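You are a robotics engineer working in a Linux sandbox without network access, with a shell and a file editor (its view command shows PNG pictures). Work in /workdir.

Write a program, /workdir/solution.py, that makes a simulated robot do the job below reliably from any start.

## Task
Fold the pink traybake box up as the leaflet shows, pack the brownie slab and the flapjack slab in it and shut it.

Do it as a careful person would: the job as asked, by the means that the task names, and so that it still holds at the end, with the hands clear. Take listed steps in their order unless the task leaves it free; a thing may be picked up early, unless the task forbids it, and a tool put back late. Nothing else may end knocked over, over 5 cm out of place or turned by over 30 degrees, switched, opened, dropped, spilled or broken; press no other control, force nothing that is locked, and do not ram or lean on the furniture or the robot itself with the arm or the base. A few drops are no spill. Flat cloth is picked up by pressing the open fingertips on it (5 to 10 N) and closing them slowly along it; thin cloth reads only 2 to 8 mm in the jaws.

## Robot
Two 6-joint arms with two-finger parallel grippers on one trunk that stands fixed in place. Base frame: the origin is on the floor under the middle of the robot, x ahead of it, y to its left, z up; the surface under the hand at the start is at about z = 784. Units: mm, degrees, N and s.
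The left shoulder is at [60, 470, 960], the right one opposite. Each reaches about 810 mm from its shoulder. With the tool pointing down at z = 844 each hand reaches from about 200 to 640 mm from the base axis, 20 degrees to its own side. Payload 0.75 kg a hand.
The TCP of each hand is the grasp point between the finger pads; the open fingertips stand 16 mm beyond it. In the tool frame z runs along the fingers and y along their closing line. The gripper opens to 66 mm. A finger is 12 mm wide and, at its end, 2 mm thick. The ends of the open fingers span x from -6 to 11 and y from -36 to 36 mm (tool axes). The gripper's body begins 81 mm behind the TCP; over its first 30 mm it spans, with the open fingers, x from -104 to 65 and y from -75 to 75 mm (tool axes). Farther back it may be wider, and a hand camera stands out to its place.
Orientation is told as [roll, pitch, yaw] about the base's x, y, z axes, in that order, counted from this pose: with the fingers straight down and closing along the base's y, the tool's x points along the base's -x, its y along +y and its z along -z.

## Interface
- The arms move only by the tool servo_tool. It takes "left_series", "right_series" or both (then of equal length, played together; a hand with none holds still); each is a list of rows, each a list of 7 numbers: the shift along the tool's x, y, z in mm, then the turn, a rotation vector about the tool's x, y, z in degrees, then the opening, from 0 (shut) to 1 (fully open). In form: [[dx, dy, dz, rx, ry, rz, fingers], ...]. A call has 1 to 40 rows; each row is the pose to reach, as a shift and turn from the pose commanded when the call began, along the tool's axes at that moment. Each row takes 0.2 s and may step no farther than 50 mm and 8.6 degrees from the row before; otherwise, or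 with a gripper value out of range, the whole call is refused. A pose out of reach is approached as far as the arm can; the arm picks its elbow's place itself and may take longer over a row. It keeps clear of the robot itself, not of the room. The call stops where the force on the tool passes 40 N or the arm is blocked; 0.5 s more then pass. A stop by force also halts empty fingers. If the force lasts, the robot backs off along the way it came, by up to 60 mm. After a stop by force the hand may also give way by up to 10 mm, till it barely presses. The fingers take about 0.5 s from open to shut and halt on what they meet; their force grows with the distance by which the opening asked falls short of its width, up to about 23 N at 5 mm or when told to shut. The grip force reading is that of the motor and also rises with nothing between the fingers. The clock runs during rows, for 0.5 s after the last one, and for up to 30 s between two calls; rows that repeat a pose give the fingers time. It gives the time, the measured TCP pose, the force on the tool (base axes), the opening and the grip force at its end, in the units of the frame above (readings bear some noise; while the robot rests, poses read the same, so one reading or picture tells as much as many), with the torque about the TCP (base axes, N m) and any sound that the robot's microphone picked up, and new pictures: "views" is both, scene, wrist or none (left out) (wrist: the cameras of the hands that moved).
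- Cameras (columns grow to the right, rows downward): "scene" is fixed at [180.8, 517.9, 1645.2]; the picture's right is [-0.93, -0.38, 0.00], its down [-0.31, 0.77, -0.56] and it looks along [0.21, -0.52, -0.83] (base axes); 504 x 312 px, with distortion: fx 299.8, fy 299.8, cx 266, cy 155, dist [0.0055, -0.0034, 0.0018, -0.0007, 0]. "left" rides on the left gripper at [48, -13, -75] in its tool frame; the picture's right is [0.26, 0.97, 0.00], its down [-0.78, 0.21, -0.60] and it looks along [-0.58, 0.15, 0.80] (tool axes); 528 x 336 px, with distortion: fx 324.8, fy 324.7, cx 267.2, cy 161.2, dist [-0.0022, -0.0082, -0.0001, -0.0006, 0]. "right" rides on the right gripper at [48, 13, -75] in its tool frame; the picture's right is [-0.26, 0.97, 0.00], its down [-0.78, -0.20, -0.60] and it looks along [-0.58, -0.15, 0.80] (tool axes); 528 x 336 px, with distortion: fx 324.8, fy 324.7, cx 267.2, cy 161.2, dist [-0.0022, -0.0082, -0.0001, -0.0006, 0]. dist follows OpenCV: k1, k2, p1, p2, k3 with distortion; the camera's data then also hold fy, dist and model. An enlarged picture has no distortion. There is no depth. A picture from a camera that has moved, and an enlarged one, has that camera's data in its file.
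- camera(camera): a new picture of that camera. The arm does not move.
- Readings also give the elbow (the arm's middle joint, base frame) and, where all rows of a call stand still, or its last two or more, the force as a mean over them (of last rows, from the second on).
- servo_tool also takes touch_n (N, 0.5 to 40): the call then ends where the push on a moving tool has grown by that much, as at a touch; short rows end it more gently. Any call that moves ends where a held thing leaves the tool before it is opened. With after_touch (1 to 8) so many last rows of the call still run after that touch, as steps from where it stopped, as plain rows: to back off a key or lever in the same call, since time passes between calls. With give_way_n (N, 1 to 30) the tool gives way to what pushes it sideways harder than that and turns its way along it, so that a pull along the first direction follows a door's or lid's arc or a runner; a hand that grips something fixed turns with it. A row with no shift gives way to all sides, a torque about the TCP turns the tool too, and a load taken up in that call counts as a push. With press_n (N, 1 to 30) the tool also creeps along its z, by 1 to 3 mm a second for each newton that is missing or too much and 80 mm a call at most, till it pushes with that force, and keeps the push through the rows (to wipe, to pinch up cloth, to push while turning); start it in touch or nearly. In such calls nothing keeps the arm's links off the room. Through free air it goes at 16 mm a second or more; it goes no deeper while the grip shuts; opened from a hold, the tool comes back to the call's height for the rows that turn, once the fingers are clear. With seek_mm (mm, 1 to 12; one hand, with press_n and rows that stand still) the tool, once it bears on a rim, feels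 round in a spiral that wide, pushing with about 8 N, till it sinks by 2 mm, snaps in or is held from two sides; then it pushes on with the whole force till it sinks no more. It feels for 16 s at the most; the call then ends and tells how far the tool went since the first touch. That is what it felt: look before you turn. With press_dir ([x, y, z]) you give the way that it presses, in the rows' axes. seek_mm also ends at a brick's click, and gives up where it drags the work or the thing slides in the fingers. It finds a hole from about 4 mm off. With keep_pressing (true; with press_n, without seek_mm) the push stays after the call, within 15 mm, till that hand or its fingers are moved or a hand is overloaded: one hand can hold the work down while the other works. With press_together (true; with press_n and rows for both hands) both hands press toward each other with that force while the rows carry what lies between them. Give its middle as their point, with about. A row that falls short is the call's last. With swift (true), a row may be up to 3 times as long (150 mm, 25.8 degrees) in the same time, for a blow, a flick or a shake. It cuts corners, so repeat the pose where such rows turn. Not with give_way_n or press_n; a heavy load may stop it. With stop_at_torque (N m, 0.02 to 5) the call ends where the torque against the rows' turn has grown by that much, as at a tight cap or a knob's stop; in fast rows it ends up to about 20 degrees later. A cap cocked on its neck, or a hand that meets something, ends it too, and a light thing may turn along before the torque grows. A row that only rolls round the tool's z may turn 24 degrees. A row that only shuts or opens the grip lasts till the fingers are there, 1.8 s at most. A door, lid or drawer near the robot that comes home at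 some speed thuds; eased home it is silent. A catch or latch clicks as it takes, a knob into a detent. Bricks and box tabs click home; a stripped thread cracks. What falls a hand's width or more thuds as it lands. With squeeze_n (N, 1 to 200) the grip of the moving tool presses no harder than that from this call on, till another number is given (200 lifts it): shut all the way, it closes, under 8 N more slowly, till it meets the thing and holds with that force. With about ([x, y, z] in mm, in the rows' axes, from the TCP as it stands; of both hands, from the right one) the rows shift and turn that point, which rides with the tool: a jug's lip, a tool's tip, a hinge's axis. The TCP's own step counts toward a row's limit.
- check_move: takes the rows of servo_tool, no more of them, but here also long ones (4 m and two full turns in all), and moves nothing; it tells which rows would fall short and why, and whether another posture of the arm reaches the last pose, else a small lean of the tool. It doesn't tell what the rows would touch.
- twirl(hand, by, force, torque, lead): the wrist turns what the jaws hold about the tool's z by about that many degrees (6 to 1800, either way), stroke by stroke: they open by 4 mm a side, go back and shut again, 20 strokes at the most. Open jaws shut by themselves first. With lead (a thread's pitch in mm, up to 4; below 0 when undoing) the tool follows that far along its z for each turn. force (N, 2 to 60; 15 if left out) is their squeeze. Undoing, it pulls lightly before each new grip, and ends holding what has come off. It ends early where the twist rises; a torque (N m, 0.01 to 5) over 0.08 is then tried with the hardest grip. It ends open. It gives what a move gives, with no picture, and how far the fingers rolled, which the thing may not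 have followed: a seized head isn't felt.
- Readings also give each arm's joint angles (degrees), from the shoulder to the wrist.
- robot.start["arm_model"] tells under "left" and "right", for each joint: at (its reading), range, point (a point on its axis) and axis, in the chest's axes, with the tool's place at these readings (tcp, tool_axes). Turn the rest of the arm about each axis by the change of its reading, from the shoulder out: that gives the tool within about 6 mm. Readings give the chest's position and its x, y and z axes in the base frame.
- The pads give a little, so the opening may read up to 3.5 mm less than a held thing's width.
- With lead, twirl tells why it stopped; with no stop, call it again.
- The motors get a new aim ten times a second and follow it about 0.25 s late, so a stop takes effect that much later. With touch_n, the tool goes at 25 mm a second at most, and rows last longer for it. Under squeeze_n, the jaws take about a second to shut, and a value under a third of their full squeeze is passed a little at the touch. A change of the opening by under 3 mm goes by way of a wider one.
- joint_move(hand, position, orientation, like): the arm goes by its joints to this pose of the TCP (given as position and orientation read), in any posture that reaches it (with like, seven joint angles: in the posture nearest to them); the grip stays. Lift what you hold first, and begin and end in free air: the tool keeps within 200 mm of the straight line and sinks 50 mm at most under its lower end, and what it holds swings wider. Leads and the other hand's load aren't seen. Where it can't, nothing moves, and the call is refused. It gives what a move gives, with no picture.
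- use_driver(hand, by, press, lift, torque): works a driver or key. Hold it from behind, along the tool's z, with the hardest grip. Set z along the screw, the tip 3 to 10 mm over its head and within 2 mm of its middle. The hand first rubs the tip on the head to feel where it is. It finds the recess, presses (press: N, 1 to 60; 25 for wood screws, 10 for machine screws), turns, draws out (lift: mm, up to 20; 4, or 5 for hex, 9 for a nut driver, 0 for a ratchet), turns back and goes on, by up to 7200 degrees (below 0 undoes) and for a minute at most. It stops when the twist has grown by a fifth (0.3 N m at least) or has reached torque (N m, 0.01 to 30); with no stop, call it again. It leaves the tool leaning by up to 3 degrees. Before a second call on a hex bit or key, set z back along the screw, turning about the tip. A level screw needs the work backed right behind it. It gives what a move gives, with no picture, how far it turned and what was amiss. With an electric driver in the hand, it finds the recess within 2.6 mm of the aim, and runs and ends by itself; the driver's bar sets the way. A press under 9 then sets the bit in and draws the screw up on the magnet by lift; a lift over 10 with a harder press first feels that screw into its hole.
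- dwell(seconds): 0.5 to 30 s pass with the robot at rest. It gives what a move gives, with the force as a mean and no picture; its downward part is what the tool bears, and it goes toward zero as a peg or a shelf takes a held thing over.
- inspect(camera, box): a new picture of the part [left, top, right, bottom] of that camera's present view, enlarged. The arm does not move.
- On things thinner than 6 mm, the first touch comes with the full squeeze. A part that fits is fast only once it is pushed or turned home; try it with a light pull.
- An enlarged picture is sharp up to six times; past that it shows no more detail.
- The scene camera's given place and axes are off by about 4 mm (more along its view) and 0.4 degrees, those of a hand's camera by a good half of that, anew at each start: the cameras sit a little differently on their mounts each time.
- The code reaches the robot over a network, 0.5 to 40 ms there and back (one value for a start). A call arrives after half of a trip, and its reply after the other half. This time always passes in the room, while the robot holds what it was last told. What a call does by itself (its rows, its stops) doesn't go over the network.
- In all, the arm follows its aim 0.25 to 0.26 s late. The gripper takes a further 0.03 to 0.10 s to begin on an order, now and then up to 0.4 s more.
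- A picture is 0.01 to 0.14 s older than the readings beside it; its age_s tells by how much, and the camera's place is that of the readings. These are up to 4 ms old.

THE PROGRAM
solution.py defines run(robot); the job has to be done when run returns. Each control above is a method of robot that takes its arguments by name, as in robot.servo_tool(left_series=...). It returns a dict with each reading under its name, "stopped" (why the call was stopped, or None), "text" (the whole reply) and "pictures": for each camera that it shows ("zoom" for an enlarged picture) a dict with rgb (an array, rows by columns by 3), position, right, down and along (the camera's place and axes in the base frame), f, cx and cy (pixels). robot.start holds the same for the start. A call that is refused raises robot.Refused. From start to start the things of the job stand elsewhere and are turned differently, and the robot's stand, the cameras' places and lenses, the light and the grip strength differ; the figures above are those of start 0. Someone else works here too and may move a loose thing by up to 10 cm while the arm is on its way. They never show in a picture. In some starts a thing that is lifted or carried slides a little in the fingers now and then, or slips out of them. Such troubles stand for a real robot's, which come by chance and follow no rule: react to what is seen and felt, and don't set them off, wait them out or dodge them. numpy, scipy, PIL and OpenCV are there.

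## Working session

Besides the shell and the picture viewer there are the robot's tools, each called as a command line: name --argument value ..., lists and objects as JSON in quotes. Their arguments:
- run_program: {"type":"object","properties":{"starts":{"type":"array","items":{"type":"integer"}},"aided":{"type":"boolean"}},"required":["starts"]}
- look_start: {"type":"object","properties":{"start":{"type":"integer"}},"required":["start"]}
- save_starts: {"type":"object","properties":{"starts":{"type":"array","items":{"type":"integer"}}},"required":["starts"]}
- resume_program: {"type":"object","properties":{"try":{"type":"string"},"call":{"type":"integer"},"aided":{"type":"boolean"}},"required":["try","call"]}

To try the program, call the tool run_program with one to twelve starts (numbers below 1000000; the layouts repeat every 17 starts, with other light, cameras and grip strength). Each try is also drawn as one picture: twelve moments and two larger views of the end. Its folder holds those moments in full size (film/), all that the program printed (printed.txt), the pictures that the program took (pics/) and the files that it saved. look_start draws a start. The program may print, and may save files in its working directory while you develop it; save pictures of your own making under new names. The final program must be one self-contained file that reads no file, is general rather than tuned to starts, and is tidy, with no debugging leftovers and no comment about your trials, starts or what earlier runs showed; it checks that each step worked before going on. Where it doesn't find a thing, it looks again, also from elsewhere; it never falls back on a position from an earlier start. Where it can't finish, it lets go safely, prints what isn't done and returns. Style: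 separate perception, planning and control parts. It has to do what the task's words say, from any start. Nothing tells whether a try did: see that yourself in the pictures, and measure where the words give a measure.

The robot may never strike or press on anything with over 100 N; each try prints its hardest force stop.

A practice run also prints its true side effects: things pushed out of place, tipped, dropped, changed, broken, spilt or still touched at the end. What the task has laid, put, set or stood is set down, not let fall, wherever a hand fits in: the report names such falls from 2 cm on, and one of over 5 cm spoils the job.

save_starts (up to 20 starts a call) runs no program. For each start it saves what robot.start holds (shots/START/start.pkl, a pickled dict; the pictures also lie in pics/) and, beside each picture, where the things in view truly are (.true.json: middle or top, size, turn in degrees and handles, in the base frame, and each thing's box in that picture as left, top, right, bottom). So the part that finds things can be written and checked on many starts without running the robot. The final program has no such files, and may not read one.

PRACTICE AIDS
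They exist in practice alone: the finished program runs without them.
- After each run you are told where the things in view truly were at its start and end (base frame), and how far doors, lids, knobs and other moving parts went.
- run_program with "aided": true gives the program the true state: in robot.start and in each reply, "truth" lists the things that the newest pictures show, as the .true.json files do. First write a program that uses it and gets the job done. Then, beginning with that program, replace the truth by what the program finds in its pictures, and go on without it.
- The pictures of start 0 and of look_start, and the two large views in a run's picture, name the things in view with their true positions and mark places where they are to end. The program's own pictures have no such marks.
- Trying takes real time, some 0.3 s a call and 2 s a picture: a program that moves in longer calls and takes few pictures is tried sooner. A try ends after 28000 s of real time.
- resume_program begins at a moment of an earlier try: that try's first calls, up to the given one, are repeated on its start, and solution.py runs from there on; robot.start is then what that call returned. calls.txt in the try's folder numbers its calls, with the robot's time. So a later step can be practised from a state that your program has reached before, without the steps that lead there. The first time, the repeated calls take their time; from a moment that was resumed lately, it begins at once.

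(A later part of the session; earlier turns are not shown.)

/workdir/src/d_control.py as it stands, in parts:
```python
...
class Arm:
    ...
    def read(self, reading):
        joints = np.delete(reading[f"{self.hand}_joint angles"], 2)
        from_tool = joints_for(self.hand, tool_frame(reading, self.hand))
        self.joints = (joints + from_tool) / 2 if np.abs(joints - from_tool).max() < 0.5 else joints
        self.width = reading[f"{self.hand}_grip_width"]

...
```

View /workdir/pics/f1.png

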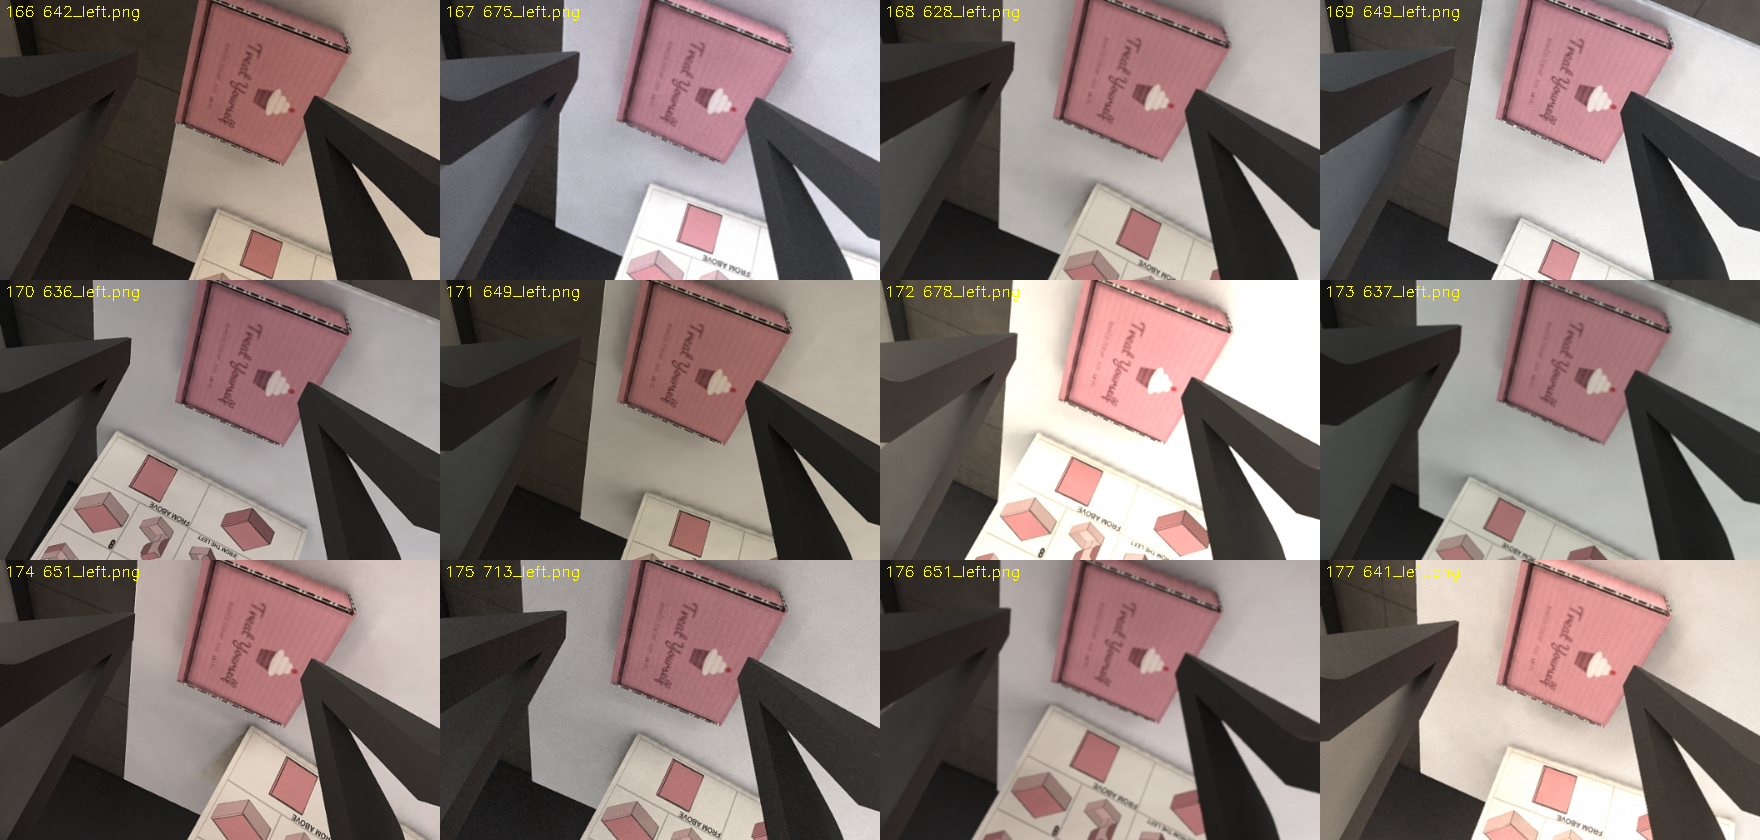

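View /workdir/pics/f2.png

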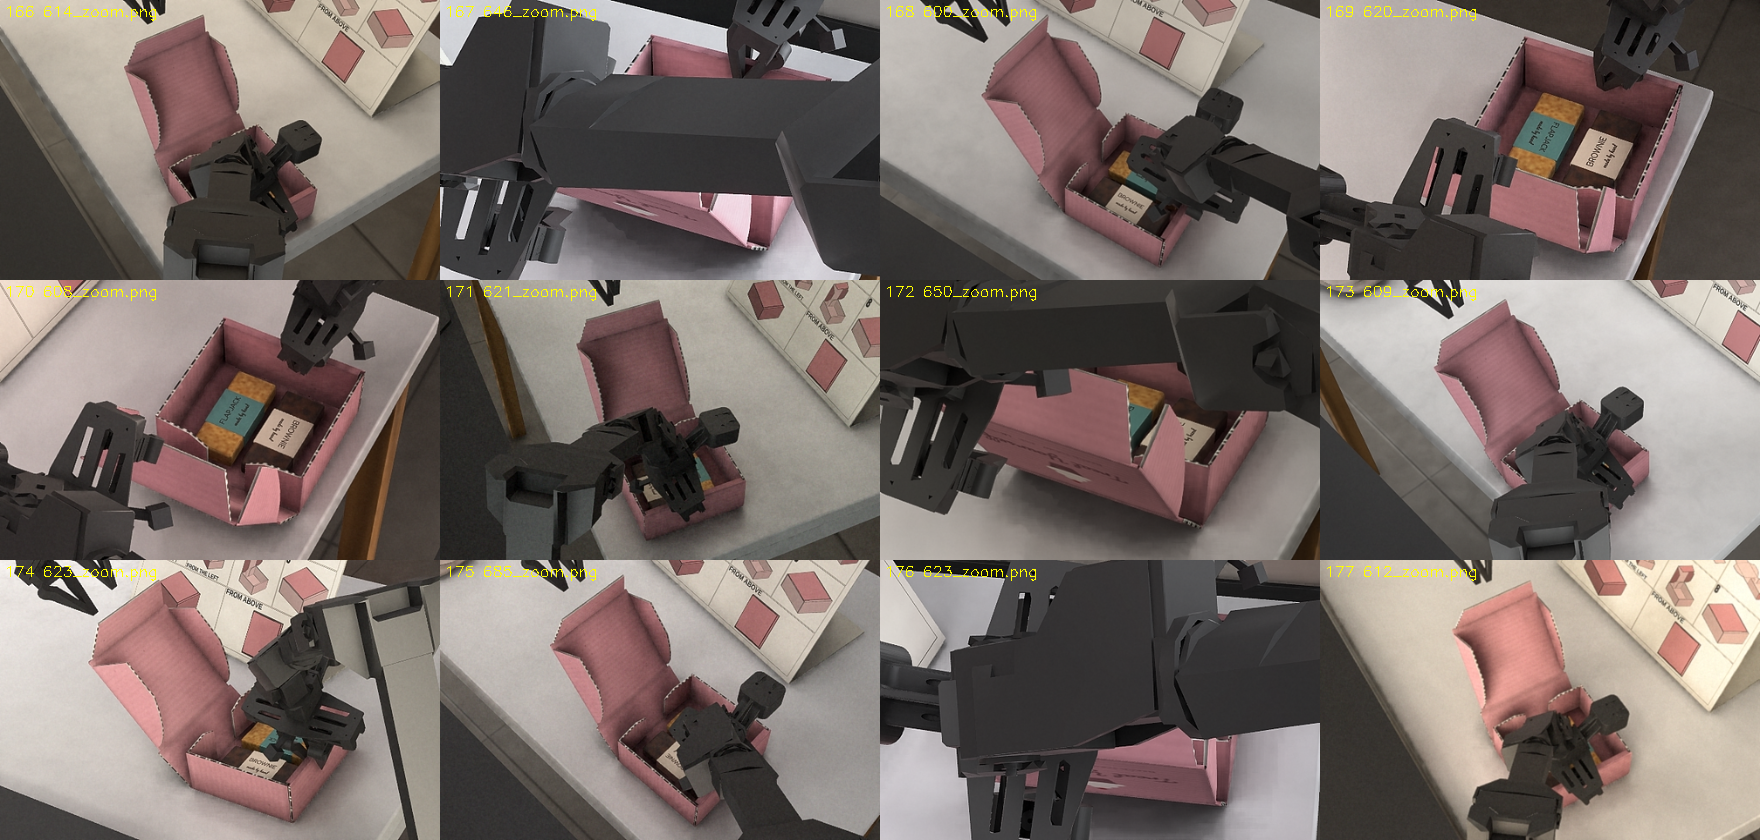

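```bash
cd /workdir; cat > t/slabs_in.py <<'E'
import sys,glob,cv2,json,numpy as np
tiles=[]
for d in sorted(glob.glob(f'/workdir/runs/{sys.argv[1]}_start*')):
    fs=sorted(glob.glob(d+'/pics/*_right.png'),key=lambda f:int(f.split('/')[-1].split('_')[0]))[-6:]
    def score(f):
        h=cv2.cvtColor(cv2.imread(f),cv2.COLOR_BGR2HSV); return ((h[...,0]>70)&(h[...,0]<105)&(h[...,1]>70)&(h[...,2]>50)).sum()
    f=max(fs,key=score); im=cv2.resize(cv2.imread(f),(330,210))
    cv2.putText(im,d.split('start')[-1]+' '+f.split('/')[-1],(4,16),0,0.5,(0,255,255),1); tiles.append(im)
while len(tiles)%4: tiles.append(tiles[0]*0)
cv2.imwrite(sys.argv[2],np.vstack([np.hstack(tiles[i:i+4]) for i in range(0,len(tiles),4)]))
E
python3 t/slabs_in.py 078 pics/f2.png; cat keep/r78/*.py | cmp - solution.py && echo same
```

```text
same
```

View /workdir/pics/f2.png

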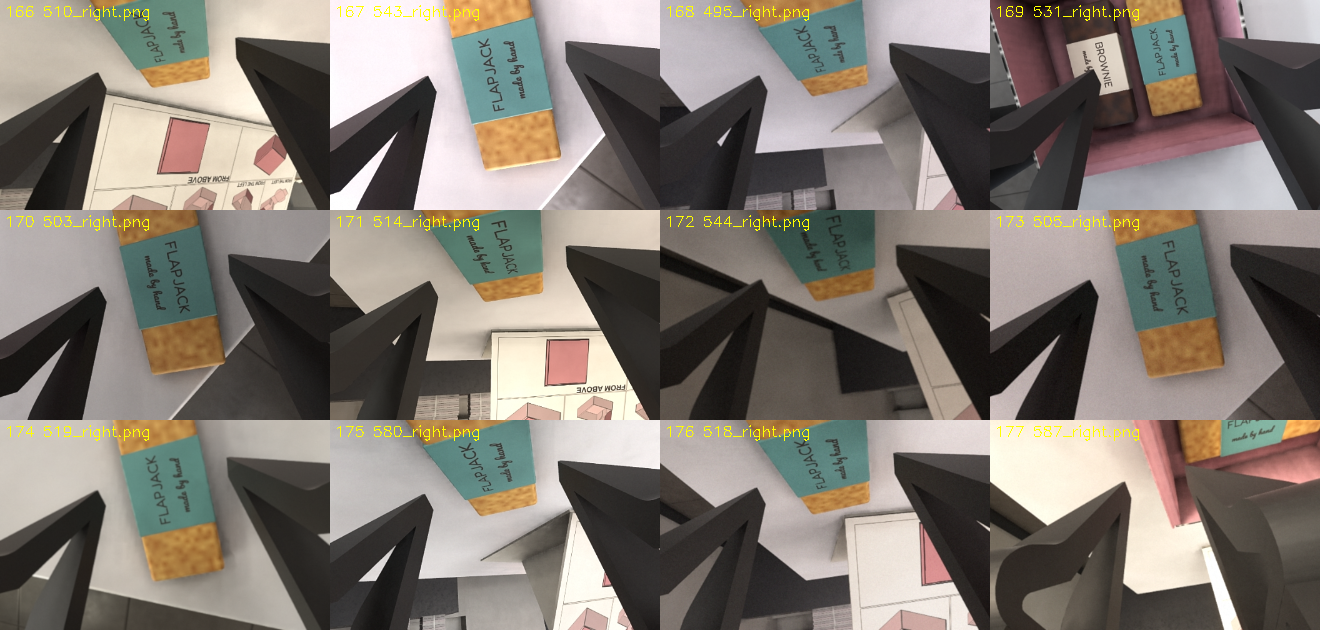

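```bash
cd /workdir; python3 - <<'E'
s=open('t/slabs_in.py').read()
s=s.replace("[-6:]","").replace("f=max(fs,key=score);","num=lambda f:int(f.split('/')[-1].split('_')[0]); f=[a for a,b in zip(fs,fs[1:]) if num(b)-num(a)<=2 and score(a)>1500][-1];")
open('t/slabs_in.py','w').write(s)
E
python3 t/slabs_in.py 078 pics/f2.png
```

```text
(no output)
```

View /workdir/pics/f2.png

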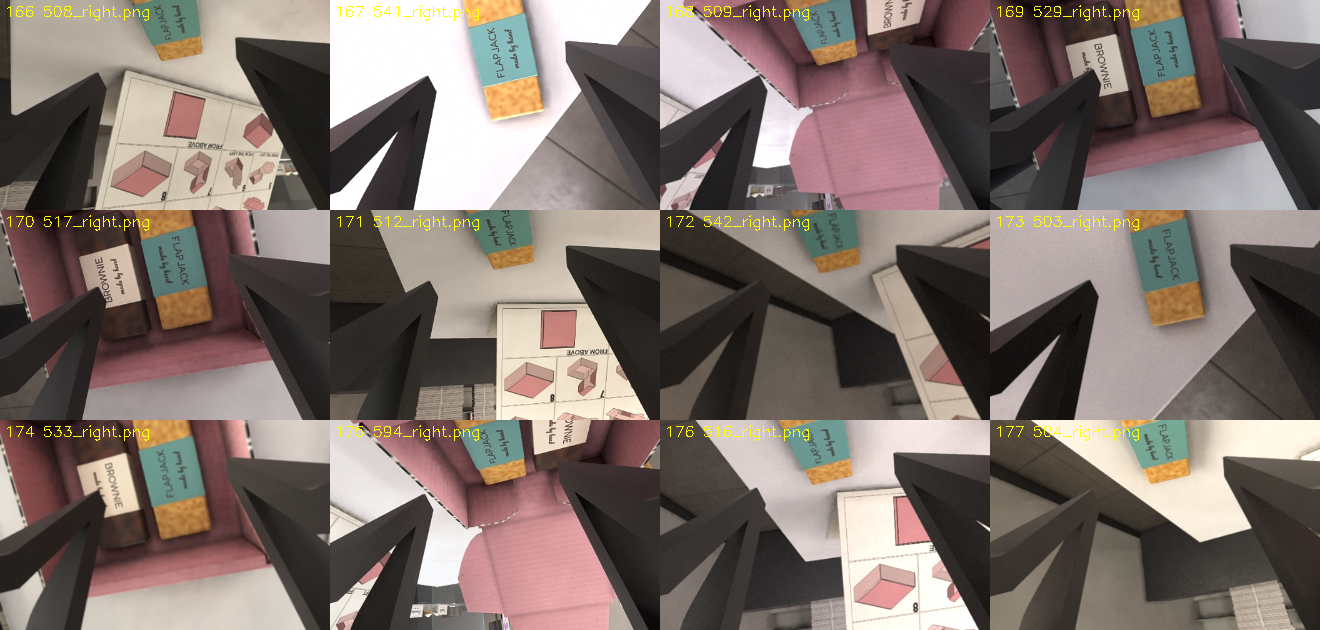

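```bash
cd /workdir; sed -i 's/ and score(a)>1500//' t/slabs_in.py; python3 t/slabs_in.py 078 pics/f2.png
```

```text
(no output)
```

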